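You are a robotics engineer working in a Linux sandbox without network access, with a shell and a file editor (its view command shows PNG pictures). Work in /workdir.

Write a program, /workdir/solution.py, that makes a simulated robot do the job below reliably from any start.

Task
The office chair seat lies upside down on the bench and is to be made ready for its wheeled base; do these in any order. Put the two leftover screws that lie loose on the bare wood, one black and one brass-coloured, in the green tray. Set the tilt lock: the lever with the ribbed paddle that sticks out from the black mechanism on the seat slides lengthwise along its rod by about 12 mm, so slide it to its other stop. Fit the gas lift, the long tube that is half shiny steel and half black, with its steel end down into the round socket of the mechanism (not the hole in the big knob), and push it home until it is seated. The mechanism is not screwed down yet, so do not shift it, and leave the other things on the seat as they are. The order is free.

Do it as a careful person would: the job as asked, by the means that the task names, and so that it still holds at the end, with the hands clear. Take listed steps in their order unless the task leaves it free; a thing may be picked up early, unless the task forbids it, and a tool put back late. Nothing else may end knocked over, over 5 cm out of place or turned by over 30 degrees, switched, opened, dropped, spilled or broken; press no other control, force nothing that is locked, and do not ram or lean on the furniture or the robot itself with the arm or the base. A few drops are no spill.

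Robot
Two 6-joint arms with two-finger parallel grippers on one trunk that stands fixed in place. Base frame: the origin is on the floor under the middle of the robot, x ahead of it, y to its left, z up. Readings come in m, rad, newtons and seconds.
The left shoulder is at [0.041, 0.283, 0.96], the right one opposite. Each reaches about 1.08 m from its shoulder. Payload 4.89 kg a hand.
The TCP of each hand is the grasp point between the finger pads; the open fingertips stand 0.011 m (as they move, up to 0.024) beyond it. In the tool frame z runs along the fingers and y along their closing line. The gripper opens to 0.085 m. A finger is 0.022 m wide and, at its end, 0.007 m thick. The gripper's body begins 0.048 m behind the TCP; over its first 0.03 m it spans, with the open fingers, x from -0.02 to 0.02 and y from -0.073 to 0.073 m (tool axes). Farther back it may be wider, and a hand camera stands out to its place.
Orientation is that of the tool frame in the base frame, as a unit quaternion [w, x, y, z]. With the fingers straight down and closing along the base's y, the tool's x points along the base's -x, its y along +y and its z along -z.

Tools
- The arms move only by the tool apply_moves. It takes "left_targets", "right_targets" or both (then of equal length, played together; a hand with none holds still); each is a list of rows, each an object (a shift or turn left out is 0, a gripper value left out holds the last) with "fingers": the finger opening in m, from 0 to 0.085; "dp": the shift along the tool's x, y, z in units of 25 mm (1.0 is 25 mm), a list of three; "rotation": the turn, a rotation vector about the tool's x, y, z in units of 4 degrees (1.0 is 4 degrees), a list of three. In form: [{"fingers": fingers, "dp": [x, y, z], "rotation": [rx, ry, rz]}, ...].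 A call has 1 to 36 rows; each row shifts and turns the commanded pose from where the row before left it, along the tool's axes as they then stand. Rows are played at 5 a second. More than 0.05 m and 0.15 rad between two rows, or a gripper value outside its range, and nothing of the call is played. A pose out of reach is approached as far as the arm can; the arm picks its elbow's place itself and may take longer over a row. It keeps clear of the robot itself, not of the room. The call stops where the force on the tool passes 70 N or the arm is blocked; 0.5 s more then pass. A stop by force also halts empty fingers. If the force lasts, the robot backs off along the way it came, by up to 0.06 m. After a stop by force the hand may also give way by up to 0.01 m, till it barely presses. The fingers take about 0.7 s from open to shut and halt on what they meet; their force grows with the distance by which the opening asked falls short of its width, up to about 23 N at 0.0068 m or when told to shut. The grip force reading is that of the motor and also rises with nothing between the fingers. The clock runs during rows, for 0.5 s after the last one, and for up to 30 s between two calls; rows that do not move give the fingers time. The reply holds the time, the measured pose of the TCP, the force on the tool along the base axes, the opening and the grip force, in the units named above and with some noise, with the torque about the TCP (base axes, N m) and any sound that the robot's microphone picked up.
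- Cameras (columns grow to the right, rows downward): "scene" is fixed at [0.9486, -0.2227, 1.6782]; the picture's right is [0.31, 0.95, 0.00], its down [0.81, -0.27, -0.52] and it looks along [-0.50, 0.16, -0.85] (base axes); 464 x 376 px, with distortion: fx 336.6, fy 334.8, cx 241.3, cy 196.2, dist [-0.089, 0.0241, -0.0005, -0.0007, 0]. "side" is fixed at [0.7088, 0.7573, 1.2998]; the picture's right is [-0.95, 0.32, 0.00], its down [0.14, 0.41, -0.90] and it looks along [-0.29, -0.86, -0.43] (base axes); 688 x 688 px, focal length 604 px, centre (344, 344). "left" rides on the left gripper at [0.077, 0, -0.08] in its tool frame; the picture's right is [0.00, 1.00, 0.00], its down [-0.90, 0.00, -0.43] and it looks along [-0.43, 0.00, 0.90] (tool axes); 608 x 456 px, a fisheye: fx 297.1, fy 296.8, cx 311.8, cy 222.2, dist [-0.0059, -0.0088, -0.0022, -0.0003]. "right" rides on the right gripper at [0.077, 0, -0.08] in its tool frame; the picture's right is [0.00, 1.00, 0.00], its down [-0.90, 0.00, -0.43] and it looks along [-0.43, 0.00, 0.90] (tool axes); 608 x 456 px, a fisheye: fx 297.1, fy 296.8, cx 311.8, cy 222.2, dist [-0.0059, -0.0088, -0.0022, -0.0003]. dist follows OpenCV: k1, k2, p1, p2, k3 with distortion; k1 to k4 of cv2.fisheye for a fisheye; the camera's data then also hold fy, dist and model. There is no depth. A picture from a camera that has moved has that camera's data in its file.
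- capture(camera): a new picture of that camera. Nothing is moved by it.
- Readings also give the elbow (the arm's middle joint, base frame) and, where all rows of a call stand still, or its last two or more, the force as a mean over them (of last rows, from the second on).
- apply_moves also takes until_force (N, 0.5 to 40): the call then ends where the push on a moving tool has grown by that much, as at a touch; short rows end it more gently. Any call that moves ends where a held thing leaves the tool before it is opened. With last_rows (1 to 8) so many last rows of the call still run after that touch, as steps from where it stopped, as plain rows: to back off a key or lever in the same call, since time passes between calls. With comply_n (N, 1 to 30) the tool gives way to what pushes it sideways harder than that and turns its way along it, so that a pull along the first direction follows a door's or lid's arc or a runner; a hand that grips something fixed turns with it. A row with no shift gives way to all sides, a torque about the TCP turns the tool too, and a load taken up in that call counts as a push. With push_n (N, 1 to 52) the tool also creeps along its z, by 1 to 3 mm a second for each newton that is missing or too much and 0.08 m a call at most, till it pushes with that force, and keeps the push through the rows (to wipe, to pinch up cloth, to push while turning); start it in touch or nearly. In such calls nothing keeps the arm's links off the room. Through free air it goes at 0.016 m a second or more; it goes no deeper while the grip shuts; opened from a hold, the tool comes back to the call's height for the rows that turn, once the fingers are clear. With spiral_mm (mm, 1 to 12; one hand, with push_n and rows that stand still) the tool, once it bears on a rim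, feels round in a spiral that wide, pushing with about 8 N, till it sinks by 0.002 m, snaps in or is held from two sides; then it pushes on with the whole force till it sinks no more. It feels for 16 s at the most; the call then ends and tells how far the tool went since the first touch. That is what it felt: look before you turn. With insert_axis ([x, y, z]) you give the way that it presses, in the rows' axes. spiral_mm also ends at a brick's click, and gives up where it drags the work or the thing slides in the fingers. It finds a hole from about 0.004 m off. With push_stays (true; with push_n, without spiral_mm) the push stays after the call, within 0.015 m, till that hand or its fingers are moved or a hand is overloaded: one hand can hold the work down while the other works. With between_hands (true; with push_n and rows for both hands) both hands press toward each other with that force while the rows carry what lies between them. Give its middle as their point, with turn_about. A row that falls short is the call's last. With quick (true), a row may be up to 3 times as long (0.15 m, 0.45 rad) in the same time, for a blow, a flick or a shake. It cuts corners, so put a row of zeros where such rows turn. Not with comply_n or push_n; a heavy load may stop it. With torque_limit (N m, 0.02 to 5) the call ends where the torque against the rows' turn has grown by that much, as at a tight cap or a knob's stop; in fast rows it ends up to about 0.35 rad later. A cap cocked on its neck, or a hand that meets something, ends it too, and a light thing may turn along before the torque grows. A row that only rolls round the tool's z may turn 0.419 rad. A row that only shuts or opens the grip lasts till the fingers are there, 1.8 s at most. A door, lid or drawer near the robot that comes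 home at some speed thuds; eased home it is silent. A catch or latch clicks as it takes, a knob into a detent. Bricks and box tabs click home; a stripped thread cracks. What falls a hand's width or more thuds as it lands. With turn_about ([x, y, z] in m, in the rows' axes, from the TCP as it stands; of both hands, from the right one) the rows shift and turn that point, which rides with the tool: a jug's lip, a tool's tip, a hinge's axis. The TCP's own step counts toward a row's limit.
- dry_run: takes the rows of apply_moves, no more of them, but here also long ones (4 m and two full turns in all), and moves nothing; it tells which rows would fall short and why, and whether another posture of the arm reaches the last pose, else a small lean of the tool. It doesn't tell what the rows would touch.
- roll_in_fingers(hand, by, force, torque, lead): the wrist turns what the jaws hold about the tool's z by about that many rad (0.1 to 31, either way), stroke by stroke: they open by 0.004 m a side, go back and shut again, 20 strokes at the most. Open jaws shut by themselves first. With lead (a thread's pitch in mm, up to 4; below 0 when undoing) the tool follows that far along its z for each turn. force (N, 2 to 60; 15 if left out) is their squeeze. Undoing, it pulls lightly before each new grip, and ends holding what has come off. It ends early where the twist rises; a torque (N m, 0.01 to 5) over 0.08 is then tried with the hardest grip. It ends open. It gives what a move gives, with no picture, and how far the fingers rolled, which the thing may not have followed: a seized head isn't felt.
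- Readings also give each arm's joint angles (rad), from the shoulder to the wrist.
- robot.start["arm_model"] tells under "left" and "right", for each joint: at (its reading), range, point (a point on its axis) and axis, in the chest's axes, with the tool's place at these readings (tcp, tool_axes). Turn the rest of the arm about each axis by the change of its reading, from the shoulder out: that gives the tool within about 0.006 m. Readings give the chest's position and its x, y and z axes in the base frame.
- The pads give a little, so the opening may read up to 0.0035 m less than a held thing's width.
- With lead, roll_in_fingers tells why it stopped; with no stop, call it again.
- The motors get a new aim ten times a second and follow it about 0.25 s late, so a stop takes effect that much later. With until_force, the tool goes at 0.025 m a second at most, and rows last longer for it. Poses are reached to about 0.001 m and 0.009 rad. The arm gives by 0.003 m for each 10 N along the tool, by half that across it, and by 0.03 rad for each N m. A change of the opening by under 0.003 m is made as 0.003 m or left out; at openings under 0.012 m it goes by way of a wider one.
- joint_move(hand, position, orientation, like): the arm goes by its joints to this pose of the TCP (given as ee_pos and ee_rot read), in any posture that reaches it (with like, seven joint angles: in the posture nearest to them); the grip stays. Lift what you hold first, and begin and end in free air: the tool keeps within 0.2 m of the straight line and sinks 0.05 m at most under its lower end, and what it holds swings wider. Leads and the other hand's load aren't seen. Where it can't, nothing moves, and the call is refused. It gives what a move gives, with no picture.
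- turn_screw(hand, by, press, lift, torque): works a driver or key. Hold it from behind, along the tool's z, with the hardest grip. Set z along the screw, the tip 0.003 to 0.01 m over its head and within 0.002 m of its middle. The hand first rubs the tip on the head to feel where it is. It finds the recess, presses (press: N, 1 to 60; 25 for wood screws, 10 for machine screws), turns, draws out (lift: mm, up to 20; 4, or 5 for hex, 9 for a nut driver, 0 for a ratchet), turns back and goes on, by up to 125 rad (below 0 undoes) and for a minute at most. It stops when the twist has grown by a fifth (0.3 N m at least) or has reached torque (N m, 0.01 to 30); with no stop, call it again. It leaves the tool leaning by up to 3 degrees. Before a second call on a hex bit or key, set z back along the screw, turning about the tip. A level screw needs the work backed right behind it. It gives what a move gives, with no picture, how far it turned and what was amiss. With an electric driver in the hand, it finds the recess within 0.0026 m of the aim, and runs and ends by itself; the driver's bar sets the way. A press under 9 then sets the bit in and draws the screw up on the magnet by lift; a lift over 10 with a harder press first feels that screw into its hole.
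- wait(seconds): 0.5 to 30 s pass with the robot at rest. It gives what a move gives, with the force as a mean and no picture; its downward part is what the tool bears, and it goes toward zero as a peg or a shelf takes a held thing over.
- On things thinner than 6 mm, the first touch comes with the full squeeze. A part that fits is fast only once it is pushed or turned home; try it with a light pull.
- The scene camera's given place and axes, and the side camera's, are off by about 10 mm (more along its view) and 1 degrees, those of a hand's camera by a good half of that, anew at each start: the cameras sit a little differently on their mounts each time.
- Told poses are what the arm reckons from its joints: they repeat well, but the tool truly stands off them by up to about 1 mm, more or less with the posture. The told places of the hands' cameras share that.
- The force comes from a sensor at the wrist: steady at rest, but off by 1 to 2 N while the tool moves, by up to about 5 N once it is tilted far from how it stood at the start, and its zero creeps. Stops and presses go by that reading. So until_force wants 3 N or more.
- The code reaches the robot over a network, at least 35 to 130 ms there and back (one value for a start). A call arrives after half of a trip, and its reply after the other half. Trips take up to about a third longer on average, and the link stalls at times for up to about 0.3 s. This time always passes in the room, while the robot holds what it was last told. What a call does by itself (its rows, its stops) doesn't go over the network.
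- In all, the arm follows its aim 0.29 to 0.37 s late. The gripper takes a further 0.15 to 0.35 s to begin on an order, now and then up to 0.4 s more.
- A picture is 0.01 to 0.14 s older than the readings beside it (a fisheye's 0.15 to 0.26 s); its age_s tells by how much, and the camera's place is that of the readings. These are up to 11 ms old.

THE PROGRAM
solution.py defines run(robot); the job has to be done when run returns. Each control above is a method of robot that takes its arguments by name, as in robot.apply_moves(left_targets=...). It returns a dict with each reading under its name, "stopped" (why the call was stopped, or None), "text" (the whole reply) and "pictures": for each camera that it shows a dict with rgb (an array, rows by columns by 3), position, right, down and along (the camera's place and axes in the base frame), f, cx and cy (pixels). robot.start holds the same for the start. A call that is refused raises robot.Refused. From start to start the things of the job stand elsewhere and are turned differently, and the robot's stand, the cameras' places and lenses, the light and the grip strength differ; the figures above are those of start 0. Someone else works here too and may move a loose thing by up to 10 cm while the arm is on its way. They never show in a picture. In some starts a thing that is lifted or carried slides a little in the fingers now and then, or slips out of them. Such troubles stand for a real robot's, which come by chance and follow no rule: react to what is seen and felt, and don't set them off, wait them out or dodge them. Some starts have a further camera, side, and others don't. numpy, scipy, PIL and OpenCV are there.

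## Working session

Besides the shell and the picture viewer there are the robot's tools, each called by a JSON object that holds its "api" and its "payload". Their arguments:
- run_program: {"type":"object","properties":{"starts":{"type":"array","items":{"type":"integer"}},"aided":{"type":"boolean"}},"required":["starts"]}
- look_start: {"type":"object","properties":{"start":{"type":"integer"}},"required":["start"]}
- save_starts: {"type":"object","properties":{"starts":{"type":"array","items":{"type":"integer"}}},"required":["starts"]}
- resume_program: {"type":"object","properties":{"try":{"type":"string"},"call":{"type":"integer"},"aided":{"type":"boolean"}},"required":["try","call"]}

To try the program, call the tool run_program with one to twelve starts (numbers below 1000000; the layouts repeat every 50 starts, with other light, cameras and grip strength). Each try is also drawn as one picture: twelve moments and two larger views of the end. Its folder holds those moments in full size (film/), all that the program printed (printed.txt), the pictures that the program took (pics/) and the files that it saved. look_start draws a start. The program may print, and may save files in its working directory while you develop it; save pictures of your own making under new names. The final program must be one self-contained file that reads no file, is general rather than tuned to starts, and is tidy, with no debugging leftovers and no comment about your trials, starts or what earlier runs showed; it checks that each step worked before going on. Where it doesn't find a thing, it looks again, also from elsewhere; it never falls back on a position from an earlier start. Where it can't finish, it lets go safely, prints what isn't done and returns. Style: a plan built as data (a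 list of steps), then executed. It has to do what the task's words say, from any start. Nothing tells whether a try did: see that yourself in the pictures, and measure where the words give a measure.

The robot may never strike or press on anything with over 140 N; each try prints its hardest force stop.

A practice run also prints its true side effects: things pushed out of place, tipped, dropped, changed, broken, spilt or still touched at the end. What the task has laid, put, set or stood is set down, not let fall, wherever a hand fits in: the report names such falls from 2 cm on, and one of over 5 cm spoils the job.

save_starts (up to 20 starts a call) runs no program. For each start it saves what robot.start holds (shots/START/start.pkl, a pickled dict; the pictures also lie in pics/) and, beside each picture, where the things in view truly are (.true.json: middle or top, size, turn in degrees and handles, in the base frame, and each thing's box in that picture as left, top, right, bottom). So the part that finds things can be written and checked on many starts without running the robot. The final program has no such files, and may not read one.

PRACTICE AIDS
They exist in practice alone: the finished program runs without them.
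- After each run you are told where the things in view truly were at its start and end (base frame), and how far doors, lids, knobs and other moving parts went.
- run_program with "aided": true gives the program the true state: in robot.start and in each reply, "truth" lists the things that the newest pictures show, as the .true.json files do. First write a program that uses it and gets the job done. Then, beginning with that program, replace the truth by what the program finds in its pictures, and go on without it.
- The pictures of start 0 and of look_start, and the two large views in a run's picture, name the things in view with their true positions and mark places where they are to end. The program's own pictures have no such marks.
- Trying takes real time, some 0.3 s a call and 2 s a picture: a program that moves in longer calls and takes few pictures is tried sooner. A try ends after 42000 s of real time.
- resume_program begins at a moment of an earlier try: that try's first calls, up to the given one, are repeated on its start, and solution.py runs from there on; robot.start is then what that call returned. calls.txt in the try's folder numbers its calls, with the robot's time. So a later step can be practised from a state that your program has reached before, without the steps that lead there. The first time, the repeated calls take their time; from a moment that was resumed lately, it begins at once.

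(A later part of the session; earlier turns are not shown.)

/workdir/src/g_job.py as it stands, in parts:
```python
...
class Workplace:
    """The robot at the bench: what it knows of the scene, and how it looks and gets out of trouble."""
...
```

```bash
cd /workdir && cat src/g_job.py src/i_plan.py
```

```text
# ---------------------------------------------------------------- the job: looking

# Where both hands stop to take pictures of the whole bench: x, y, z, yaw, lean.
SURVEY = [
    {"left": (0.60, 0.28, 1.05, 0, 0), "right": (0.70, -0.10, 1.12, 0, 0)},
    {"left": (0.42, 0.28, 1.00, 0, 20), "right": (0.80, -0.20, 1.10, 80, -15)},
    {"left": (0.45, 0.28, 0.98, -70, -25), "right": (0.55, -0.25, 1.02, 60, -20)},
    {"left": (0.78, 0.12, 1.10, -70, -10), "right": (0.38, -0.18, 1.00, 0, 20)},
    {"left": (0.42, 0.08, 1.00, 50, 15), "right": (0.45, -0.25, 1.00, -50, 10)},
    {"left": (0.50, 0.30, 1.00, 130, 0), "right": (0.48, -0.04, 1.00, -130, 0)},
]
PARKED = {"left": (np.array([0.45, 0.52, 1.08]), tool(0)), "right": (np.array([0.45, -0.52, 1.08]), tool(0))}
CRUISE_HEIGHT, HOVER_HEIGHT = 0.25, 0.145
EMPTY = 0.0015

Load = namedtuple("Load", "hand way_back opening")


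class Workplace:
    """The robot at the bench: what it knows of the scene, and how it looks and gets out of trouble."""

    def __init__(self, robot):
        self.robot = robot
        self.arms = Arms(robot)
        self.mounts = dict.fromkeys(HANDS, np.zeros(6))
        self.wood = {}
        self.scene = None
        self.stale = True
        self.surveys = 0
        self.load = None

    def picture(self, hand):
        picture = self.robot.capture(camera=hand)["pictures"][hand]
        return View(picture, hand, self.arms.width(hand), self.mounts[hand])

    def look(self, hand, *path, **options):
        if path:
            self.arms.go(hand, *path, **options)
        view = self.picture(hand)
        classify(view, self.wood[hand])
        return view

    def survey(self):
        """Look over the whole bench, each time from other sides."""
        twist = (0, 25, -25)[self.surveys % 3]
        self.surveys += 1
        views = []
        for stop in SURVEY:
            self.arms.travel({hand: [(np.array([x, y, z]), tool(np.clip(yaw + twist, -130, 130), lean))]
                              for hand, (x, y, z, yaw, lean) in stop.items()}, opening=WIDE_OPEN)
            views += [self.picture(hand) for hand in HANDS]
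        self.mounts, texture = calibrate(views)
        bench = bench_level(texture)
        for hand in HANDS:
            own = [view for view in views if view.hand == hand]
            self.wood[hand] = wood_colour(own, texture[abs(texture[:, 2] - bench) < 0.003])
            for view in own:
                classify(view, self.wood[hand])
        self.scene, self.stale = Scene(views, bench), False
        log("scene", bench, self.scene.tray, self.scene.lift, self.scene.mechanism, self.scene.screws)

    def current_scene(self):
        if self.stale:
            self.survey()
        return self.scene

    def above(self, pose, height):
        return at_height(pose[0], self.scene.bench + height), pose[1]

    def way_up(self, hand):
        here = self.arms.pose(hand)
        return [self.above(here, CRUISE_HEIGHT)] if self.scene and here[0][2] < self.scene.bench + CRUISE_HEIGHT - 0.02 else []

    def way_to(self, hand, pose):
        """The path over everything on the bench to where the hand hovers above the pose."""
        return self.way_up(hand) + [self.above(pose, CRUISE_HEIGHT), self.above(pose, HOVER_HEIGHT)]

    def park(self, hand):
        if np.linalg.norm(self.arms.place(hand) - PARKED[hand][0]) > 0.02:
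            self.arms.go(hand, *self.way_up(hand), PARKED[hand])

    def lower(self, hand, pose, last, stride=0.003):
        """Straight down to the pose, feeling for anything in the way over the last stretch; tells how far short it ended."""
        self.arms.go(hand, (pose[0] + UP * last, pose[1]), stride=0.02)
        self.arms.feel(hand, pose[0] - self.arms.place(hand), 4, stride)
        return self.arms.place(hand)[2] - pose[0][2]

    def carry(self, path, **options):
        """Take the laden hand along the path, which then is part of its way back."""
        self.load.way_back[:0] = path[::-1]
        self.arms.go(self.load.hand, *path, stride=0.025, **options)

    def put_back(self):
        """Lay whatever a hand carries back where it was taken from, raise the hands, and trust the scene no longer."""
        self.stale = True
        if self.load:
            (hand, path, opening), self.load = self.load, None
            nearest = np.argmin([np.linalg.norm(place - self.arms.place(hand)) for place, _ in path])
            for pose in path[nearest:-1]:
                if self.arms.width(hand) > EMPTY:
                    self.arms.travel({hand: [pose]}, stride=0.025, swing=0.1)
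            if self.arms.width(hand) > EMPTY:
                self.arms.feel(hand, path[-1][0] - self.arms.place(hand), 4)
            self.arms.grip([hand], opening)
        for hand in HANDS:
            if self.way_up(hand):
                self.arms.travel({hand: self.way_up(hand)})


# ---------------------------------------------------------------- the job: screws

PICK_OPENING, RELEASE_OPENING = 0.03, 0.022
LEANS = (0, 15, -15, 30, -30)


class Screws:
    """Takes the loose screws to the tray."""

    def __init__(self, place):
        self.place = place
        self.arms = place.arms
        self.stowed = []

    def stow(self, kind):
        scene = self.place.current_scene()
        if not scene.tray:
            raise Trouble("the tray is not to be seen")
        hand = "right"
        if scene.screws[kind]:
            hand, ends = self.pick(kind)
            self.lay_down(kind, hand, ends)
        if not self.lies_in_tray(kind, hand):
            raise Trouble(f"the {kind} screw is not to be seen in the tray")

    def grasp_pose(self, screw, yaw, lean):
        """The fingertips reach the bench beside a lying screw, and halfway down a standing one."""
        rot = tool(yaw, lean)
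        tips = block([-0.011, 0.011], [0], [fingertip_reach(0.006)])
        height = self.place.scene.bench + (0.013 if screw.upright else 0.001) - lowest(tips, rot)
        pinch = rot[:, 2] * (tips[0, 2] - (0.012 if screw.upright else 0.004))
        return at_height(screw.at - pinch, height), rot

    def choose_grasp(self, kind):
        scene = self.place.scene
        screw, room, points = scene.screws[kind], scene.room(kind), hand_points(PICK_OPENING)
        yaws = ([(yaw, 0) for yaw in range(-150, 151, 15)] if screw.upright else
                [(wrap(screw.angle + flip + skew), skew) for flip in (0, 180) for skew in (0, 18, -18)])
        nearer = "left" if screw.at[1] > 0.15 else "right"
        options = []
        for (yaw, skew), lean, hand in itertools.product(yaws, LEANS, HANDS):
            pose = self.grasp_pose(screw, yaw, lean)
            free = clearance(room, points, [pose])
            if free > 0:
                options.append((abs(lean) / 60 + abs(skew) / 30 + abs(yaw) / 200 + (hand != nearer) - 120 * min(free, 0.02), hand, yaw, lean))
        for _, hand, yaw, lean in sorted(options)[:30]:
            self.place.park(other(hand))
            pose = self.grasp_pose(screw, yaw, lean)
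            over_tray = self.place.above((scene.tray.at, tool(0)), HOVER_HEIGHT)
            if self.arms.can_follow(hand, self.place.way_to(hand, pose) + [pose, over_tray]):
                return hand, yaw, lean
        raise Trouble(f"no hand fits around the {kind} screw")

    def pick(self, kind):
        """Take the screw; gives the hand and the screw's ends in that hand's frame."""
        scene = self.place.scene
        screw = scene.screws[kind]
        hand, yaw, lean = self.choose_grasp(kind)
        view = self.place.look(hand, *self.place.way_to(hand, self.grasp_pose(screw, yaw, lean)), opening=WIDE_OPEN)
        seen = find_screw([view], around(screw.at, 0.04), scene.bench, kind, 0.0007, scene.is_bare, stances=[screw.upright])
        log("close", kind, hand, yaw, lean, seen, (seen.at - screw.at) * 1000)
        if seen.score < 0.35 or np.linalg.norm(seen.at - screw.at) > 0.007:
            raise Trouble(f"the {kind} screw is no longer where it was")
        screw = screw._replace(at=(screw.at + seen.at) / 2)
        pose = self.grasp_pose(screw, yaw, lean)
        self.arms.go(hand, self.place.above(pose, HOVER_HEIGHT - 0.01), opening=PICK_OPENING)
        if self.place.lower(hand, (pose[0] + UP * (0 if screw.upright else 0.004), pose[1]), 0.1, 0.005) > 0.004:
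            raise Trouble(f"something is in the way to the {kind} screw")
        if not screw.upright:
            self.arms.feel(hand, UP * -0.009, 3, 0.001)
            log("touch", (self.arms.place(hand) - pose[0]) * 1000, self.arms.force(hand))
            self.arms.shift([hand], UP * 0.001)
        self.arms.grip([hand], 0.0)
        place, rot = self.arms.pose(hand)
        self.place.load = Load(hand, [(place, rot)], PICK_OPENING)
        log("gripped", self.arms.width(hand), (place - pose[0]) * 1000, self.arms.force(hand))
        if not EMPTY < self.arms.width(hand) < 0.016:
            raise Trouble(f"the fingers missed the {kind} screw")
        foot, length = at_height(screw.at, scene.bench), SCREW_LENGTH[kind]
        ends = [foot, foot + UP * length] if screw.upright else [foot + side * heading(yaw) * length / 2 for side in (-1, 1)]
        return hand, (np.array(ends) - place) @ rot

    def choose_release(self, kind, hand, ends):
        """The way to a pose just over the tray's floor, beside what is there; a standing screw is tilted so that it lies down."""
        scene = self.place.scene
        here = self.arms.pose(hand)
        room, points = scene.room(kind), np.vstack([hand_points(RELEASE_OPENING), ends])
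        axis = heading(scene.tray.angle)
        spot = scene.tray.at + axis * (-0.02 if self.stowed and self.stowed[-1] @ axis > 0 else 0.02)
        options = []
        for yaw, lean in itertools.product(range(-165, 166, 15), LEANS):
            rot = tool(yaw, lean)
            slant = np.degrees(np.arcsin(min(abs(unit(ends[1] - ends[0]) @ rot[2]), 1)))
            pose = at_height(spot - rot @ ends.mean(axis=0), scene.bench + TRAY_FLOOR + 0.002 - lowest(points, rot)), rot
            free = clearance(room, points, [pose])
            if free > 0.002:
                cost = abs(yaw - yaw_of(here[1])) / 200 + abs(lean) / 60 + slant / 100 + (slant > 65) - 150 * min(free, 0.014)
                options.append((cost, pose))
        for _, pose in sorted(options, key=lambda option: option[0])[:30]:
            path = carry_path(room, points, here, pose, scene.bench)
            if path and self.arms.can_follow(hand, path + [pose]):
                return path, pose
        raise Trouble("the hand does not fit into the tray")

    def lay_down(self, kind, hand, ends):
        scene = self.place.scene
        for _ in range(4):
            path, pose = self.choose_release(kind, hand, ends)
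            self.place.carry(path)
            if self.arms.width(hand) < EMPTY:
                raise Trouble(f"the {kind} screw slipped out of the fingers")
            tray = find_tray([self.place.look(hand)], around(scene.tray.at, 0.22), scene.bench)
            log("tray", tray, (tray.at - scene.tray.at) * 1000, "release", pose[0], yaw_of(pose[1]), pose[1][2, 2], len(path))
            if np.linalg.norm(tray.at - scene.tray.at) < 0.008 and abs(wrap(tray.angle - scene.tray.angle, 180)) < 8:
                break
            if tray.score < 0.3:
                raise Trouble("the tray is no longer where it was")
            scene.tray = tray
        else:
            raise Trouble("the tray was not found twice at the same place")
        self.arms.feel(hand, pose[0] - self.arms.place(hand), 4, 0.003)
        log("lowered", (self.arms.place(hand) - pose[0]) * 1000, self.arms.width(hand))
        if self.arms.place(hand)[2] - pose[0][2] > 0.016:
            raise Trouble("something is in the way to the tray's floor")
        self.arms.grip([hand], RELEASE_OPENING)
        self.place.load = None
        self.arms.go(hand, self.place.above(pose, HOVER_HEIGHT), stride=0.02)

    def lies_in_tray(self, kind, hand):
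        """Look into the tray from two sides."""
        scene = self.place.scene
        self.place.park(other(hand))
        views = []
        for yaw in np.clip(yaw_of(self.arms.pose(hand)[1]), -50, 50) + np.array([0, 50]):
            pose = facing(at_height(scene.tray.at, scene.bench), 0.25, yaw, 5)
            path = self.place.way_to(hand, pose)[:-1] if np.linalg.norm(self.arms.place(hand) - pose[0]) > 0.12 else []
            views.append(self.place.look(hand, *path, pose, opening=WIDE_OPEN))
        tray = find_tray(views, around(scene.tray.at, 0.2), scene.bench)
        screw = find_screw(views, around(tray.at, 0.09), scene.bench + TRAY_FLOOR, kind, 0.0007,
                           lambda points: beside(points, TRAY_SHAPE, tray.at, tray.angle) < -0.005, on_wood=False)
        log("in tray", kind, tray, screw)
        if tray.score < 0.35 or screw.score < 0.45:
            return False
        scene.tray, scene.screws[kind] = tray, None
        self.stowed.append(screw.at - tray.at)
        return True


# ---------------------------------------------------------------- the plan

Step = namedtuple("Step", "what do recover tries after", defaults=[None])


def make_plan(place):
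    screws, fitting = Screws(place), Fitting(place)
    standing = "stand the gas lift in the socket"
    return [
        Step("put the black screw in the tray", partial(screws.stow, "black"), place.put_back, 6),
        Step("put the brass screw in the tray", partial(screws.stow, "brass"), place.put_back, 6),
        Step(standing, fitting.stand_in_socket, place.put_back, 7),
        Step("push the gas lift home", fitting.push_home, fitting.back_off, 4, after=standing),
        Step("slide the tilt lock", fitting.slide_lever, fitting.back_off, 3, after=standing),
        Step("let go of the gas lift", fitting.let_go, fitting.back_off, 2, after=standing),
        Step("take the right hand away", partial(place.park, "right"), place.arms.rest, 2),
        Step("take the left hand away", partial(place.park, "left"), place.arms.rest, 2),
    ]


def carry_out(step, mishaps):
    """Try the step until its own checks pass; tells whether they did."""
    for _ in range(step.tries):
        try:
            log("==", step.what)
            step.do()
            return True
        except mishaps as mishap:
            print(f"{step.what}: {mishap}")
            log("TROUBLE", type(mishap).__name__, mishap)
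            with suppress(*mishaps):
                step.recover()
    return False


def run(robot):
    mishaps = (Trouble, robot.Refused, ValueError, IndexError, cv2.error)
    undone = []
    for step in make_plan(Workplace(robot)):
        if step.after in undone or not carry_out(step, mishaps):
            undone.append(step.what)
    print("not done: " + "; ".join(undone) if undone else "all done")
```

```bash
cd /workdir && cat src/h_lift.py
```

```text
# ---------------------------------------------------------------- the job: gas lift and tilt lock

LIFT_WEIGHT, GRIP_ON_SLEEVE, GRIP_LEAN = 9.7, 0.022, 20
TIP_HOVER, BORE_DEPTH = 0.045, 0.031
BESIDE_SEAT = (-0.15, 0.31, -0.01)
PECKS = [0 * UP] + [0.0013 * heading(angle) for angle in (60, 240, 120, 300, 0, 180)]


class Fitting:
    """The left hand brings the gas lift by its sleeve and then holds the mechanism down through it; the right one does the rest."""

    def __init__(self, place):
        self.place = place
        self.arms = place.arms
        self.mechanism = None
        self.tip = self.axis = None
        self.hanging = 0.0
        self.lever_start = None

    def on_mechanism(self, x, y, z):
        """A point given in the mechanism's axes, from the middle of the socket's rim."""
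        return self.mechanism.at + turn(UP, self.mechanism.angle) @ [x, y, z]

    def tip_place(self):
        place, rot = self.arms.pose("left")
        return place + rot @ self.tip

    def depth(self):
        return self.mechanism.at[2] - self.tip_place()[2]

    def push(self):
        """How hard the left hand pushes the lift down, beyond letting it rest by its weight."""
        return self.arms.force("left")[2] - self.hanging - LIFT_WEIGHT

    def upright_pose(self, tip):
        """The left hand's pose that holds the lift plumb with its lower end at tip."""
        rot = tool(self.mechanism.angle - 31, GRIP_LEAN - 90)
        rot = Rotation.align_vectors([UP], [rot @ self.axis])[0].as_matrix() @ rot
        return tip - rot @ self.tip, rot

    def check_held(self):
        """See that the sleeve is in the fingers, and follow the lift if it has slid along in them; tells by how much."""
        if abs(self.arms.width("left") - 2 * SLEEVE_RADIUS) > 0.006:
            raise Trouble("the gas lift's sleeve is not in the fingers")
        axis = self.arms.pose("left")[1] @ self.axis
        slid, score = find_shoulder(self.place.look("left"), self.tip_place() + axis * STEEL_LENGTH, axis)
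        log("held", slid, score)
        if score < 0.25:
            raise Trouble("the gas lift is not seen to be held near its middle")
        if abs(slid) > 0.005:
            self.tip = self.tip + self.axis * slid
            self.place.load.way_back[:] = [(place - rot @ self.axis * slid, rot) for place, rot in self.place.load.way_back]
        return slid

    def stand_in_socket(self):
        scene = self.place.current_scene()
        if not (scene.lift and scene.mechanism):
            raise Trouble("the gas lift or the mechanism is not to be seen")
        self.mechanism = scene.mechanism
        self.place.park("right")
        self.carry(self.pick())
        for _ in range(3):
            self.line_up()
            if any(self.enter(offset) for offset in PECKS):
                self.place.load = None
                return
            self.arms.go("left", self.upright_pose(self.on_mechanism(0, 0, TIP_HOVER)), stride=0.01)
        raise Trouble("the gas lift does not enter the socket")

    def grasp_pose(self, lift, roll):
        axis = heading(lift.angle)
        return lift.at + axis * GRIP_ON_SLEEVE, turn(axis, roll) @ tool(wrap(lift.angle), GRIP_LEAN)

    def ways_upright(self, lift, grasp):
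        """Paths that stand the lift up with its lower end just over the strip of bench that it lay on, the best first."""
        axis = heading(lift.angle)
        start = lift.at - axis * STEEL_LENGTH
        nearest = np.clip((self.on_mechanism(*BESIDE_SEAT) - start) @ axis, 0, STEEL_LENGTH + 0.15)
        swing = yaw_of(self.upright_pose(start)[1]) - wrap(lift.angle)
        for slide, lateness in itertools.product((nearest, STEEL_LENGTH), (2, 1, 4)):
            shares = np.linspace(0.25, 1, 4)
            rots = [turn(UP, swing * share ** lateness) @ turn(heading(lift.angle - 90), 90 * share) @ grasp[1] for share in shares]
            yield [(start + axis * slide * share - rot @ self.tip, rot) for share, rot in zip(shares, rots)]

    def choose_grasp(self):
        """A grasp that the hand has room for, and a way to stand the lift up from it."""
        scene = self.place.scene
        room, hand = scene.room("lift"), hand_points(0.075)
        grasps = [self.grasp_pose(scene.lift, roll) for roll in (0, 15, -15, 30, -30)]
        for grasp in sorted(grasps, key=lambda grasp: -min(clearance(room, hand, [grasp]), 0.006)):
            self.axis = grasp[1].T @ heading(scene.lift.angle)
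            self.tip = -self.axis * (STEEL_LENGTH + GRIP_ON_SLEEVE)
            core = self.tip + np.linspace(0, STEEL_LENGTH + SLEEVE_LENGTH, 30)[:, None] * self.axis
            for path in self.ways_upright(scene.lift, grasp):
                poses = poses_along(path, 0.015, 0.1)
                if (clearance(room, core, poses) > STEEL_RADIUS and clearance(room, hand, poses) > 0.005
                        and self.arms.can_follow("left", self.place.way_to("left", grasp) + [grasp] + path)):
                    return grasp, path
        raise Trouble("there is no room to take the gas lift and stand it up")

    def pick(self):
        """Take the lift off the bench; gives the path that stands it up."""
        scene = self.place.scene
        pose, path = self.choose_grasp()
        view = self.place.look("left", *self.place.way_to("left", pose), opening=WIDE_OPEN)
        lift = find_lift([view], around(scene.lift.at, 0.3), scene.bench)
        log("lift close", lift, (lift.at - scene.lift.at) * 1000, [p for p, _ in path])
        if lift.score < 0.35 or np.linalg.norm(lift.at - scene.lift.at) > 0.008 or abs(wrap(lift.angle - scene.lift.angle)) > 5:
            raise Trouble("the gas lift is no longer where it was")
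        self.arms.grip(["left"], 0.075)
        if self.place.lower("left", pose, 0.1, 0.005) > 0.004:
            raise Trouble("something is in the way to the gas lift")
        self.arms.grip(["left"], 0.0)
        self.place.load = Load("left", [pose], 0.075)
        if abs(self.check_held()) > 0.012:
            raise Trouble("the gas lift is not held where it was meant to be")
        return [(pose[0] + UP * 0.01, pose[1])] + path

    def bring(self, path):
        self.place.carry(path, swing=0.1)
        self.check_held()

    def carry(self, way_upright):
        """Stand the lift up, and bring it low over the seat to the socket, from the side that is free of the knob."""
        self.bring(way_upright)
        beside_seat = self.on_mechanism(*BESIDE_SEAT)
        tips = [at_height(self.tip_place(), beside_seat[2]), beside_seat, self.on_mechanism(0, 0.12, TIP_HOVER)]
        self.bring([self.upright_pose(tip) for tip in tips])
        self.bring([self.upright_pose(self.on_mechanism(0, 0, TIP_HOVER))])

    def socket_views(self):
        yaws = sorted(self.mechanism.angle + np.array([37, 86]), key=lambda yaw: abs(yaw - yaw_of(self.arms.pose("right")[1])))
        return [self.place.look("right", facing(self.on_mechanism(0, 0, 0.055), 0.24, yaw, -36), opening=WIDE_OPEN) for yaw in yaws]

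    def sight_lift(self):
        """See the tube and the socket together from two sides, so that the camera's own errors drop out."""
        views = self.socket_views()
        self.check_held()
        tip, axis, score = find_tube(views, self.tip_place())
        rims = [find_socket(view, self.mechanism.at) for view in views]
        log("tube", (tip - self.tip_place()) * 1000, axis, score, [((rim.at - self.mechanism.at) * 1000, rim.score) for rim in rims])
        if score < 0.15 or min(rim.score for rim in rims) < 0.25:
            raise Trouble("the gas lift's end and the socket are not to be seen together")
        sides = np.array([np.cross(UP, view.place - rim.at) for view, rim in zip(views, rims)] + [UP])
        socket = np.linalg.solve(sides, [side @ rim.at for side, rim in zip(sides, rims + rims[:1])])
        place, rot = self.arms.pose("left")
        self.mechanism, self.tip, self.axis = self.mechanism._replace(at=socket), rot.T @ (tip - place), rot.T @ axis
        log("socket", socket, "tip", tip)

    def line_up(self):
        for _ in range(4):
            self.sight_lift()
            off = np.linalg.norm((self.tip_place() - self.mechanism.at)[:2])
            lean = np.linalg.norm((self.arms.pose("left")[1] @ self.axis)[:2])
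            if off < 0.005 and lean < 0.02:
                break
            self.arms.go("left", self.upright_pose(self.on_mechanism(0, 0, TIP_HOVER)), stride=0.01, swing=0.04)
        self.arms.go("left", self.upright_pose(self.on_mechanism(0, 0, 0.004)), stride=0.008, swing=0.04)
        self.hanging = self.arms.force("left")[2]

    def enter(self, offset):
        """Lower the lift that much off the socket's middle; tells whether it went down the bore."""
        for _ in range(4):
            miss = self.mechanism.at + offset - self.tip_place()
            log("miss", miss * 1000)
            if np.linalg.norm(miss[:2]) < 0.0003 and abs(miss[2]) < 0.005:
                break
            self.arms.shift(["left"], miss, 0.004)
        self.arms.feel("left", UP * -(BORE_DEPTH + 0.035), 4, 0.002)
        self.check_held()
        log("entered", offset, (self.tip_place() - self.mechanism.at) * 1000, self.push())
        if self.depth() > 0.02:
            return True
        self.arms.shift(["left"], UP * self.depth(), 0.004)
        return False

    def press(self, force, most=0.016):
        """Bring the left hand's push on the lift to that force."""
        gone = 0.0
        for _ in range(12):
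            step = np.clip((force - self.push()) / 2500, -0.003, 0.003)
            if abs(force - self.push()) < 1.5 or abs(gone + step) > most:
                break
            self.arms.shift(["left"], UP * -step)
            gone += step
            log("press", step, self.push(), self.depth())

    def push_home(self):
        """With the lift resting in the bore, the right hand takes the steel and both push until it snaps in."""
        self.press(2)
        rot = tool(self.mechanism.angle + 86, -60)
        steel = self.on_mechanism(0, 0, 0.097)
        before = steel - rot[:, 2] * 0.08, rot
        self.arms.go("right", before, opening=0.055)
        self.arms.go("right", (steel, rot), stride=0.015)
        unloaded = self.arms.force("right")
        self.arms.snapped = False
        self.arms.grip(["right"], 0.0)
        log("steel", self.arms.width("right"), self.arms.force("right") - unloaded, self.arms.force("left"))
        if abs(self.arms.width("right") - 2 * STEEL_RADIUS) < 0.005:
            for _ in range(16):
                if self.arms.snapped or self.push() + (self.arms.force("right") - unloaded)[2] > 46:
                    break
                self.arms.shift(HANDS, UP * -0.001)
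                log("push", self.push(), self.arms.force("right") - unloaded, self.depth())
        self.arms.grip(["right"], 0.055)
        self.arms.go("right", before, stride=0.02)
        self.press(0)
        self.press(-LIFT_WEIGHT - 5, most=0.011)
        fast = self.push() < -LIFT_WEIGHT - 3
        log("pulled", self.push(), self.depth())
        self.press(0)
        if not fast:
            raise Trouble("the gas lift is not fast in the socket")

    def rod_pose(self, hub, rod_bearing):
        """The right hand's pose on the rod next to the hub, leaning away from the paddle."""
        axis = heading(rod_bearing)
        rot = turn(axis, -18) @ tool(rod_bearing)
        return hub + axis * 0.02 - rot[:, 2] * 0.008, rot

    def sight_lever(self):
        """The lever, and how far it stands from the middle of its travel toward the mechanism."""
        halfway = self.on_mechanism(*HUB_HALFWAY)
        place, rot = self.rod_pose(halfway, self.mechanism.angle + 88)
        lever = find_lever(self.place.look("right", (place - rot[:, 2] * 0.1, rot), opening=0.06), self.mechanism)
        log("lever", lever, (lever.at - halfway) * 1000)
        if lever.score < 0.1:
            raise Trouble("the lever is not to be seen")
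        return lever, (lever.at - halfway) @ heading(self.mechanism.angle + 90)

    def slide_lever(self):
        lever, before = self.sight_lever()
        if self.lever_start is None:
            self.lever_start = before
        sign = -np.sign(self.lever_start)
        way, left_to_go = sign * heading(self.mechanism.angle + 90), LEVER_TRAVEL - sign * (before - self.lever_start)
        self.press(15)
        place, rot = self.rod_pose(lever.at, lever.angle)
        self.arms.go("right", (place - rot[:, 2] * 0.04, rot), opening=0.036)
        self.arms.feel("right", rot[:, 2] * 0.04, 4)
        unloaded = self.arms.force("right")
        self.arms.grip(["right"], 0.0)
        gripped = self.arms.place("right")
        log("rod", self.arms.width("right"), (gripped - place) * 1000, self.arms.force("right") - unloaded)
        for _ in range(24 if abs(self.arms.width("right") - 2 * ROD_RADIUS) < 0.004 else 0):
            self.arms.shift(["right"], way * 0.001)
            gone, force = (self.arms.place("right") - gripped) @ way, (unloaded - self.arms.force("right")) @ way
            log("slide", round(gone * 1000, 1), round(force, 1), self.arms.force("right") - unloaded, self.arms.force("left"))
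            if force > (6 if gone > left_to_go - 0.002 else 18):
                break
        self.arms.grip(["right"], 0.036)
        self.press(0)
        if sign * (self.sight_lever()[1] - self.lever_start) < LEVER_TRAVEL - 0.002:
            raise Trouble("the lever has not reached its other stop")

    def back_off(self):
        """Draw the right hand back if it is at the mechanism, and ease the left hand's push."""
        place, rot = self.arms.pose("right")
        if self.arms.width("right") < 0.035:
            self.arms.grip(["right"], self.arms.width("right") + 0.028)
        if self.arms.width("right") < WIDE_OPEN - 0.01:
            self.arms.travel({"right": [(place - rot[:, 2] * 0.08, rot)]}, stride=0.02)
        self.ease()

    def ease(self):
        if self.arms.width("left") < WIDE_OPEN - 0.01:
            self.press(0)

    def let_go(self):
        """Take the left hand off the lift, and see that the lift stays plumb."""
        self.ease()
        self.arms.grip(["left"], WIDE_OPEN)
        place, rot = self.arms.pose("left")
        away = np.linalg.norm((place - self.mechanism.at)[:2])
        self.arms.go("left", (place - rot[:, 2] * (0.14 - away), rot), stride=0.02)
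        _, axis, score = find_tube(self.socket_views(), self.mechanism.at)
        log("standing", axis, score)
        if score < 0.15 or np.linalg.norm(axis[:2]) > np.radians(2.5):
            raise Trouble("the gas lift is not seen to stand plumb")
```

```bash
cd /workdir && cat dev/sumlog.sh; for s in 28 33 34; do echo "--- $s"; grep -E "^(==|TROUBLE|stopped|lever|slide|pulled|standing|held|heard|scene)" runs/032_start$s/log.txt | cut -c1-230 | awk '/^slide/{last=$0; next} {if(last){print last; last=""} print}'; done
```

```text
#!/bin/bash
# usage: sumlog.sh RUNNUM
for d in /workdir/runs/$1_start*; do python3 - $d <<'P'
import sys,re
d=sys.argv[1]; L=open(d+'/log.txt').read().splitlines()
g=lambda k:[l for l in L if l.startswith(k)]
last=lambda l:re.findall(r'[-\d.e]+(?=\))',l)
out=[d.split('start')[1]]
out.append('surv%d'%len(g('scene')))
out.append('close '+','.join(l.split(') [')[0].split()[-1][:4] for l in g('close')))
out.append('tray '+','.join(l.split(') [')[0].split()[-1][:4] for l in g('tray')))
out.append('in '+','.join(l.split()[-1][:4] for l in g('in tray')))
out.append('tube '+';'.join(l[5:].split(' ((')[0] for l in g('tube')))
out.append('ent '+','.join(l.split('] ')[1].split()[-1] for l in g('entered')))
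out.append('push%d'%len(g('push'))+' snap' *any('snap' in l for l in L)+' pull '+','.join(l.split()[1] for l in g('pulled')))
s=[float(l.split()[2]) for l in g('slide')]
out.append('brk %.1f'%max(s[:7]) if s else '')
out.append('lev '+','.join(l.split('[')[-1].split()[1] for l in g('lever')))
out.append(';'.join(g('standing')))
print(' | '.join(out))
for l in g('TROUBLE'): print('     ',l[:200])
P
done
--- 28
== put the black screw in the tray
scene 0.7494 ([0.443 -0.281 0.7744] 147.6 0.751) ([0.6405 0.215 0.7744] 0.8 0.7745) ([0.919 -0.104 0.8774] -4 0.995) {black:([0.5145 -0.0845 0.7544] 18 False 0.7397) brass:([0.387 -0.1445 0.7754] 0 True 0.6375)}
stopped: stopped in row 7 (right hand): the force on the tool changed by as much as was asked; the commanded pose now lies on the row's line, as far along as the tool got 56.2 [0.4496 0.5196 1.082] [0.5145 -0.0847 0.7733] 0.0851 0
stopped: stopped in row 12 (right hand): the force on the tool changed by as much as was asked; the commanded pose now lies on the row's line, as far along as the tool got 69 [0.4496 0.5196 1.082] [0.4258 -0.2702 0.7784] 0.0851 0.
== put the brass screw in the tray
== stand the gas lift in the socket
stopped: stopped in row 20 (left hand): the force on the tool changed by as much as was asked; the commanded pose now lies on the row's line, as far along as the tool got 132.1 [0.6634 0.2158 0.7775] [0.451 -0.5184 1.082] 0.0751 0
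held -0.005 0.5099
stopped: stopped in row 7 (left hand): the held thing left the tool; the commanded pose is now the measured one 137.6 [0.7276 0.208 0.8523] [0.4509 -0.5187 1.081] 0 0.0851
TROUBLE Trouble the left hand did not get to [0.79  0.217 0.999] (stopped in row 7 (left hand): the held thing left the tool; the commanded pose is now the measured one)
== stand the gas lift in the socket
scene 0.7491 ([0.443 -0.281 0.7741] 147.6 0.7288) ([0.6745 0.238 0.7741] 2.4 0.786) ([0.919 -0.104 0.8771] -4 0.9925) {black:None brass:None}
held -0.002 0.5125
held -0.0025 0.5918
held -0.003 0.6092
held -0.003 0.6266
held -0.003 0.6024
stopped: stopped in row 16 (left hand): the force on the tool changed by as much as was asked; the commanded pose now lies on the row's line, as far along as the tool got 233.5 [0.9212 -0.1041 1.075] [0.9056 -0.2052 1.028] 0.0503 
held -0.004 0.7019
== push the gas lift home
heard: snap
pulled -14.3 0.02583
== slide the tilt lock
lever ([0.916 -0.3063 0.8648] 83.51 0.4186) [0.0411 -6.318 0.1682]
slide 8.2 3.3 [-0.43 -3.26 0.63] [7.28 1.68 14.3]
heard: click
slide 12.2 7.1 [-1.7 -6.97 1.3] [7.23 1.99 14.08]
lever ([0.9162 -0.2941 0.8646] 83.41 0.3409) [0.3077 5.946 -0.0378]
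== let go of the gas lift
standing [0.0069 0.0185 0.9998] 0.4729
== take the right hand away
== take the left hand away
--- 33
== put the black screw in the tray
scene 0.7493 ([0.391 -0.025 0.7743] 29.2 0.8459) ([0.6395 0.215 0.7743] 0.8 0.7774) ([0.919 -0.104 0.8773] -4 0.9913) {black:([0.5145 -0.0845 0.7543] 18 False 0.7456) brass:([0.3705 0.1315 0.7753] 0 True 0.7365)}
stopped: stopped in row 7 (right hand): the force on the tool changed by as much as was asked; the commanded pose now lies on the row's line, as far along as the tool got 57.4 [0.4497 0.5198 1.081] [0.5146 -0.0847 0.7736] 0.0852 0
stopped: stopped in row 12 (right hand): the force on the tool changed by as much as was asked; the commanded pose now lies on the row's line, as far along as the tool got 70.4 [0.4497 0.5198 1.081] [0.4086 -0.015 0.7784] 0.0852 0
== put the brass screw in the tray
stopped: stopped in row 14 (right hand): the force on the tool changed by as much as was asked; the commanded pose now lies on the row's line, as far along as the tool got 107.1 [0.4497 0.5198 1.081] [0.3631 -0.0393 0.7856] 0.0852
== stand the gas lift in the socket
held -0.001 0.4762
held 0.004 0.8021
held 0.0025 0.7698
held 0.0025 0.779
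held 0.0025 0.7743
stopped: stopped in row 18 (left hand): the force on the tool changed by as much as was asked; the commanded pose now lies on the row's line, as far along as the tool got 171.6 [0.9196 -0.1027 1.068] [0.9047 -0.2046 1.027] 0.0504 
held -0.001 0.8116
== push the gas lift home
heard: snap
pulled -13.27 0.03003
== slide the tilt lock
lever ([0.9157 -0.3062 0.8648] 83.73 0.4145) [-0.39 -5.277 -0.0072]
slide 7.9 2.9 [-0.41 -2.86 1.37] [3.18 1.93 13.06]
heard: click
slide 11.7 6.2 [-2.4 -6.01 1.39] [3.11 2.19 12.81]
lever ([0.9164 -0.2935 0.8647] 83.62 0.3308) [0.254 7.371 -0.0896]
== let go of the gas lift
standing [0.0086 0.0174 0.9998] 0.4597
== take the right hand away
== take the left hand away
--- 34
== put the black screw in the tray
scene 0.7506 ([0.339 -0.19 0.7756] 108.4 0.7722) ([0.64 0.2645 0.7756] 0.8 0.7735) ([0.919 -0.0545 0.8786] -4 0.9761) {black:([0.5145 -0.0345 0.7556] 18 False 0.7579) brass:([0.543 -0.081 0.7766] 0 True 0.7211)}
stopped: stopped in row 9 (right hand): the force on the tool changed by as much as was asked; the commanded pose now lies on the row's line, as far along as the tool got 58.7 [0.4499 0.5204 1.079] [0.5088 -0.0364 0.7755] 0.0852 0
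== put the brass screw in the tray
stopped: stopped in row 14 (right hand): the force on the tool changed by as much as was asked; the commanded pose now lies on the row's line, as far along as the tool got 108.8 [0.4499 0.5205 1.079] [0.3568 -0.2072 0.7883] 0.0852
== stand the gas lift in the socket
held -0.0005 0.5338
held 0.004 0.6665
held -0.0015 0.6631
held -0.0015 0.6224
held -0.0015 0.6419
stopped: stopped in row 19 (left hand): the force on the tool changed by as much as was asked; the commanded pose now lies on the row's line, as far along as the tool got 172.2 [0.9194 -0.0531 1.069] [0.9055 -0.155 1.029] 0.0504 0
held 0.001 0.6728
== push the gas lift home
heard: snap
pulled -14.18 0.03151
== slide the tilt lock
lever ([0.9151 -0.2573 0.8659] 83.73 0.4382) [-1.009 -7.457 -0.1696]
slide 8.8 3.9 [-1.42 -3.77 -0.52] [2.53 -0.15 12.76]
heard: click
slide 12.1 6.5 [-2.41 -6.37 -1.33] [2.42 0.18 12.52]
lever ([0.9158 -0.2447 0.8659] 83.62 0.3214) [-0.37 5.184 -0.2541]
== let go of the gas lift
standing [0.0016 0.0105 0.9999] 0.5036
== take the right hand away
== take the left hand away
```

View /workdir/runs/032_start28/film.png

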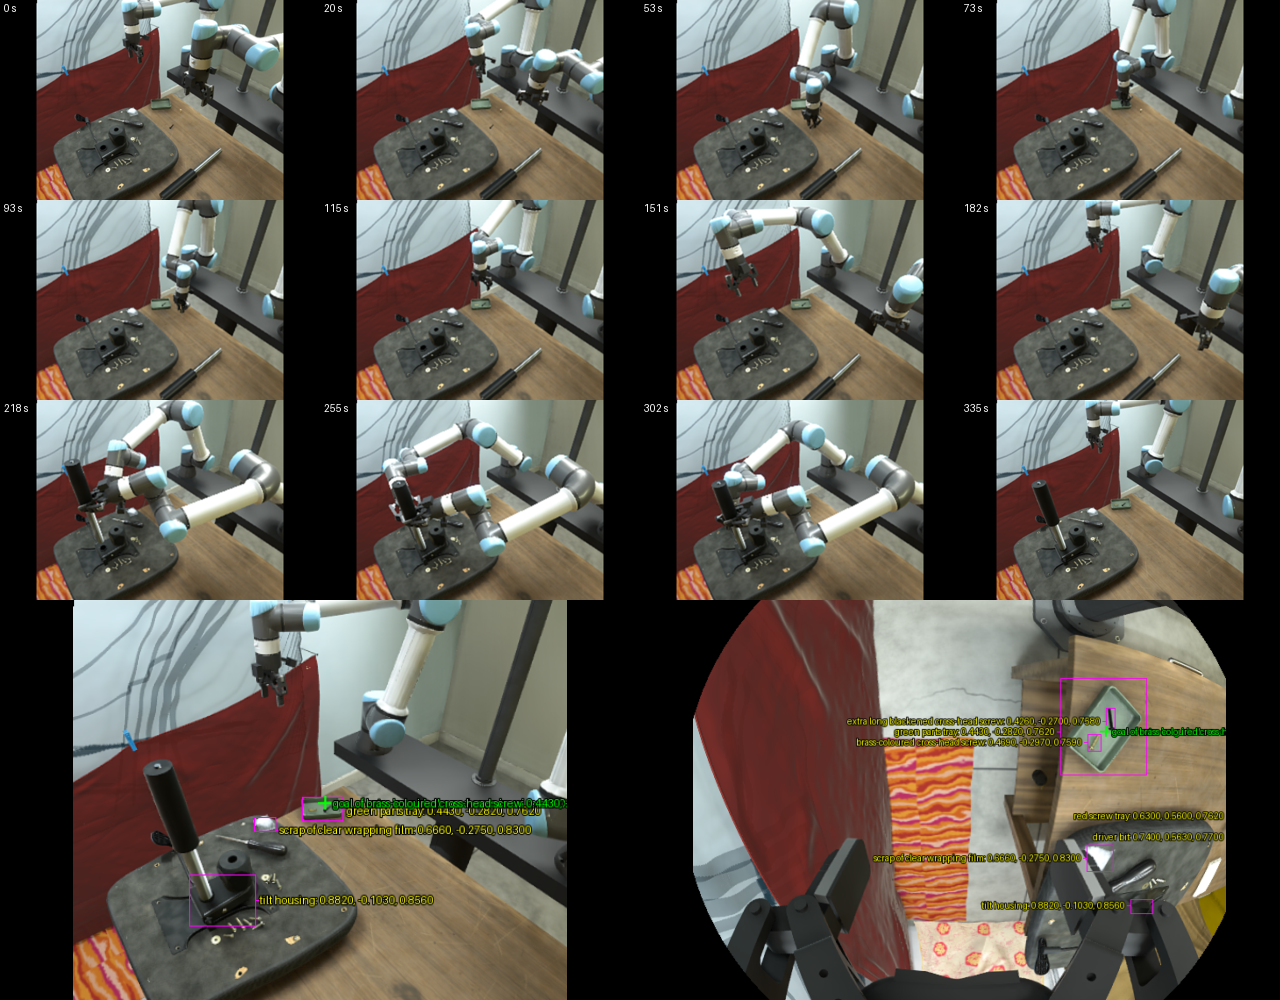

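```bash
cd /workdir && cp solution.py v/sol_032.py && for s in 28 33 34; do tail -n 12 runs/032_start$s/calls.txt | cut -c1-150; echo; done; ls dev
```

```text
167 310.7 s apply_moves
168 312.6 s apply_moves
169 312.6 s capture
170 314.1 s apply_moves
171 317.7 s apply_moves
172 320.3 s apply_moves
173 322.8 s apply_moves
174 322.9 s capture
175 325.5 s apply_moves
176 325.6 s capture
177 329.9 s apply_moves
178 334.6 s apply_moves

132 254.1 s apply_moves
133 256.1 s apply_moves
134 256.2 s capture
135 257.8 s apply_moves
136 260.8 s apply_moves
137 263.6 s apply_moves
138 266.1 s apply_moves
139 266.2 s capture
140 269.0 s apply_moves
141 269.1 s capture
142 273.6 s apply_moves
143 278.4 s apply_moves

131 252.7 s apply_moves
132 254.2 s apply_moves
133 256.2 s apply_moves
134 256.3 s capture
135 260.2 s apply_moves
136 263.0 s apply_moves
137 265.6 s apply_moves
138 265.7 s capture
139 268.4 s apply_moves
140 268.6 s capture
141 273.2 s apply_moves
142 277.8 s apply_moves

build.py
cam.py
ev.py
explib.py
intray.py
kin.py
logdefs.txt
mont.py
pics.py
py
rivals.py
show.py
st1.py
stage.py
sub.py
sumlog.sh
survey_tail.py
t_head.py
traylow.py
```

```bash
cd /workdir && cat > dev/peek.py <<'E'
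"""Throwaway: after the end of a try, look at the lever and the lift and print their true state."""
import numpy as np
from scipy.spatial.transform import Rotation
def run(robot):
    seen = {}
    def note(r):
        for t in r.get("truth", []):
            seen[t.get("name") or t.get("what") or str(t)[:40]] = t
    note(robot.start)
    for p in ([0.8, -0.42, 1.15], [0.8, -0.3, 1.3]):
        robot.joint_move(hand="right", position=p, orientation=[0, 0, 1, 0])
        note(robot.capture(camera="right"))
    note(robot.capture(camera="scene"))
    for k, t in seen.items():
        if any(w in str(k) for w in ("tilt", "gas lift", "lever")):
            print({a: b for a, b in t.items() if a != "box"})
E
cp dev/peek.py solution.py
```

```text
(no output)
```

{"api": "resume_program", "payload": {"try": "032_start33", "call": 143, "aided": true}}

```text
start 33: the program crashed; ended at 281 s after 3 calls; force stops 0; side effects: none; picture: runs/033_start33/film.png
truly, at the start (base frame, m): extra long blackened cross-head screw middle [0.515, -0.085, 0.754], turned -90.0 degrees; green parts tray middle [0.391, -0.025, 0.762], turned 29.0 degrees; brass-coloured cross-head screw middle [0.372, 0.132, 0.764], turned 86.0 degrees; tilt housing middle [0.882, -0.103, 0.856], turned to -0.0 degrees (shut 0.0, open 14.0); scrap of clear wrapping film middle [0.666, -0.275, 0.83], its own corners [[0.646, -0.238, 0.825], [0.636, -0.307, 0.825], [0.685, -0.309, 0.825], [0.694, -0.251, 0.825]], 87% lying open; cross-head screw middle [0.715, -0.315, 0.815], turned -90.0 degrees; black screwdriver middle [0.743, -0.22, 0.838], turned -147.0 degrees; gas lift sleeve middle [0.729, 0.216, 0.775], turned to 0.0 degrees (shut 0.0, open 360.0); gas lift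 middle [0.585, 0.216, 0.775], turned 90.0 degrees; left front armrest thread middle [0.675, 0.1, 0.79], slid to -0.0 (shut 0.0, open 0.0); cross-head screw middle [0.849, -0.324, 0.815], turned -90.0 degrees; cross-head screw middle [0.808, 0.09, 0.815], turned -90.0 degrees; height lever middle [0.924, -0.315, 0.87], turned to -0.0 degrees (shut 0.0, open 25.0); tilt tension knob middle [0.84, -0.097, 0.911], turned to 360.0 degrees (shut 0.0, open 1080.0); washer middle [0.769, -0.099, 0.826], turned -90.0 degrees; gas lift release pin middle [0.436, 0.216, 0.775], slid to -0.0 (shut 0.0, open 0.007)
truly, at the end (base frame, m): extra long blackened cross-head screw middle [0.409, -0.015, 0.758], turned -93.0 degrees; green parts tray middle [0.391, -0.025, 0.762], turned 29.0 degrees; brass-coloured cross-head screw middle [0.369, -0.036, 0.759], turned 106.0 degrees; tilt housing middle [0.881, -0.103, 0.856], turned to -0.0 degrees (shut 0.0, open 14.0); height lever middle [0.924, -0.302, 0.87], turned to -0.0 degrees (shut 0.0, open 25.0); gas lift sleeve middle [0.919, -0.103, 1.136], turned to 0.1 degrees (shut 0.0, open 360.0); sliding end of the gas lift middle [0.919, -0.103, 1.186], slid to 0.001 (shut 0.0, open 0.085); cross-head screw middle [0.849, -0.324, 0.815], turned -90.0 degrees; cross-head screw middle [0.715, -0.315, 0.815], turned -90.0 degrees; cross-head screw middle [0.613, 0.55, 0.758], turned -82.0 degrees; cross-head screw middle [0.624, 0.524, 0.758], turned 174.0 degrees; cross-head screw middle [0.618, 0.574, 0.758], turned -126.0 degrees; cross-head screw middle [0.613, 0.592, 0.758], turned -114.0 degrees; red screw tray middle [0.63, 0.56, 0.762], turned -90.0 degrees; gas lift middle [0.919, -0.103, 0.992], turned 64.0 degrees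; cross-head screw middle [0.642, 0.568, 0.758], turned 140.0 degrees
truly, parts that move: tilt housing turns from 0 (shut) to 14 (open) degrees: -0 at the start, -0 to -0 on the way, -0 at the end; gas lift sleeve turns from 0 (shut) to 360 (open) degrees: 0 at the start, -0.1 to 0.1 on the way, 0.1 at the end; left front armrest thread slides from 0 (shut) to 0 (open) mm: -0 at the start, -0 to -0 on the way, -0 at the end; height lever turns from 0 (shut) to 25 (open) degrees: -0 at the start, -0 to -0 on the way, -0 at the end; tilt tension knob turns from 0 (shut) to 1080 (open) degrees: 360 at the start, 360 to 360 on the way, 360 at the end; gas lift release pin slides from 0 (shut) to 7 (open) mm: -0 at the start, -0 to 0.9 on the way, -0 at the end; right bench drawer slides from 0 (shut) to 330 (open) mm: 0 at the start, 0 to 0 on the way, 0 at the end; sliding end of the gas lift slides from 0 (shut) to 85 (open) mm: 1 at the start, 1 to 1 on the way, 1 at the end
Traceback (most recent call last):
  File "solution.py", line 11, in run
    robot.joint_move(hand="right", position=p, orientation=[0, 0, 1, 0])
    ~~~~~~~~~~~~~~~~^^^^^^^^^^^^^^^^^^^^^^^^^^^^^^^^^^^^^^^^^^^^^^^^^^^^
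Refused: it found no way there; nothing moved
```

```bash
cd /workdir && python3 - <<'E'
import re
s=open('dev/peek.py').read()
s=s.replace("for p in ([0.8, -0.42, 1.15], [0.8, -0.3, 1.3]):","for p in ([0.8, -0.42, 1.15],):")
open('dev/peek.py','w').write(s)
E
cat dev/build.py; python3 dev/build.py final; cat > dev/lint.py <<'E'
import ast,sys,builtins,collections,re
src=open('/workdir/solution.py').read(); tree=ast.parse(src)
names=collections.Counter(); attrs=collections.Counter(); stores=collections.Counter()
for n in ast.walk(tree):
    if isinstance(n,ast.Name) and isinstance(n.ctx,ast.Load): names[n.id]+=1
    if isinstance(n,ast.Attribute):
        (attrs if isinstance(n.ctx,ast.Load) else stores)[n.attr]+=1
top=[]
for n in tree.body:
    if isinstance(n,(ast.FunctionDef,ast.ClassDef)): top.append(n.name)
    elif isinstance(n,ast.Assign):
        top+=[m.id for t in n.targets for m in ast.walk(t) if isinstance(m,ast.Name)]
    elif isinstance(n,(ast.Import,ast.ImportFrom)): top+=[(a.asname or a.name) for a in n.names]
print('unused top:',[t for t in top if not names[t]])
print('unused methods:',[f.name for c in tree.body if isinstance(c,ast.ClassDef) for f in c.body if isinstance(f,ast.FunctionDef) and not attrs[f.name] and not f.name.startswith('__')])
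print('attrs only stored:',[a for a in stores if not attrs[a] and '"%s"'%a not in src])
for f in ast.walk(tree):
    if isinstance(f,ast.FunctionDef):
        st={m.id for m in ast.walk(f) if isinstance(m,ast.Name) and isinstance(m.ctx,ast.Store)}|{a.arg for a in f.args.args+f.args.kwonlyargs}
        st|={a.arg for m in ast.walk(f) if isinstance(m,(ast.Lambda,ast.FunctionDef)) for a in m.args.args}|{m.name for m in ast.walk(f) if isinstance(m,(ast.FunctionDef,ast.ExceptHandler)) and m.name}
        if f.args.vararg: st.add(f.args.vararg.arg)
        if f.args.kwarg: st.add(f.args.kwarg.arg)
        ld={m.id for m in ast.walk(f) if isinstance(m,ast.Name) and isinstance(m.ctx,ast.Load)}
        un=[x for x in st-ld if x not in('_','self',f.name)]
        und=[x for x in ld-st if x not in top and not hasattr(builtins,x)]
        if un or und: print(f.name,'unused',un,'undefined',und)
print('long lines',[(i+1,len(l)) for i,l in enumerate(src.splitlines()) if len(l)>140])
print('triple blanks',len(re.findall(r'\n\n\n\n',src)),'trailing ws',len(re.findall(r'[ \t]+\n',src)))
print('suspects',[(i+1,l.strip()[:90]) for i,l in enumerate(src.splitlines()) if re.search(r'\blog\(|open\(|pickle|truth|print\(|imwrite|TODO|start \d|trial',l)])
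print('comments',[l.strip() for l in src.splitlines() if '#' in l])
E
python3 dev/lint.py
```

```text
"""dev/build.py [final]: src/*.py -> solution.py (dev version with log(), or the stripped final one)"""
import glob,re,sys,ast
s=''.join(open(f).read() for f in sorted(glob.glob('/workdir/src/*.py')))
if 'final' in sys.argv:
    s=re.sub(r'^ *log\(.*\)\n','',s,flags=re.M)
    assert not re.search(r'(?<![.\w])log\(',s)
else:
    s+=open('/workdir/dev/logdefs.txt').read()
ast.parse(s)
open('/workdir/solution.py','w').write(s)
print(len(s.splitlines()),'lines')
1262 lines
unused top: ['run']
unused methods: []
attrs only stored: []
misses unused [] undefined ['views', 'pairs']
long lines [(857, 142)]
triple blanks 0 trailing ws 0
suspects [(209, 'self.log = np.log(self.rgb.astype(np.float32) + 6)'), (1250, 'print(f"{step.what}: {mishap}")'), (1262, 'print("not done: " + "; ".join(undone) if undone else "all done")')]
comments ['# ---------------------------------------------------------------- motion', '# ---------------------------------------------------------------- cameras', '# ---------------------------------------------------------------- finding things', '# ---------------------------------------------------------------- finding the mechanism', '# ---------------------------------------------------------------- the bench and its free room', '# ---------------------------------------------------------------- the job: looking', '# Where both hands stop to take pictures of the whole bench: x, y, z, yaw, lean.', '# ---------------------------------------------------------------- the job: screws', '# ---------------------------------------------------------------- the job: gas lift and tilt lock', '# ---------------------------------------------------------------- the plan']
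```

```bash
cd /workdir && cat dev/stage.py; echo ------; cat dev/st1.py; echo -----; cat dev/logdefs.txt
```

```text
"""dev/stage.py: solution.py = dev build + staged mishaps (throwaway), chosen by the tray-independent start pose"""
import subprocess,sys
subprocess.run(['python3','/workdir/dev/build.py'])
s=open('/workdir/solution.py').read()
s+=open(sys.argv[1]).read()
open('/workdir/solution.py','w').write(s)
------


def run(robot):
    """Test only: leave the lift turned on the bench, then let it slide in the fingers while upright."""
    place = Workplace(robot)
    fit = Fitting(place)
    scene = place.current_scene()
    fit.mechanism = scene.mechanism
    place.park("right")
    path = fit.pick()
    p, r = place.arms.pose("left")
    angle = 170 if scene.mechanism.at[0] > 0.85 else -25
    q = p + np.array([-0.09, 0.06, 0]) if angle > 90 else p + np.array([-0.08, 0.05, 0])
    place.arms.go("left", (p + UP * 0.13, r), (q + UP * 0.13, turn(UP, angle) @ r), (q + UP * 0.01, turn(UP, angle) @ r), stride=0.025, swing=0.1)
    place.arms.feel("left", UP * -0.015, 4)
    place.load = Load("left", [place.arms.pose("left")], 0.075)
    place.put_back()
    mishaps = (Trouble, robot.Refused, ValueError, IndexError, cv2.error)
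    for step in make_plan(place)[2:]:
        print(step.what, carry_out(step, mishaps))
-----


def brief(x):
    if isinstance(x, dict):
        return "{" + " ".join(f"{k}:{brief(v)}" for k, v in x.items()) + "}"
    if isinstance(x, (tuple, list)):
        return "(" + " ".join(map(brief, x)) + ")"
    if isinstance(x, np.ndarray):
        return "[" + " ".join(f"{v:.4g}" if abs(v) > 1e-4 else "0" for v in x.ravel().round(4)) + "]"
    return f"{x:.4g}" if isinstance(x, (float, np.floating)) else str(x)


def log(*a, only=False):
    if a:
        with open("log.txt", "a") as file:
            file.write(" ".join(map(brief, a)) + "\n")
```

```bash
cd /workdir && cat > dev/st2.py <<'E'


_survey = Workplace.survey


def stale_survey(self):
    """Test only: believe things to be where they are not, as if someone had moved them since."""
    _survey(self)
    s = self.scene
    if self.surveys == 1:
        s.screws["black"] = s.screws["black"]._replace(at=s.screws["black"].at + np.array([-0.015, 0.03, 0]))
    if self.surveys == 2:
        s.tray = s.tray._replace(at=s.tray.at + np.array([0.02, -0.085, 0]), angle=s.tray.angle + 25)
        s.lift = s.lift._replace(at=s.lift.at + np.array([-0.03, 0.04, 0]))


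Workplace.survey = stale_survey
E
python3 dev/stage.py dev/st2.py
```

```text
1303 lines
```

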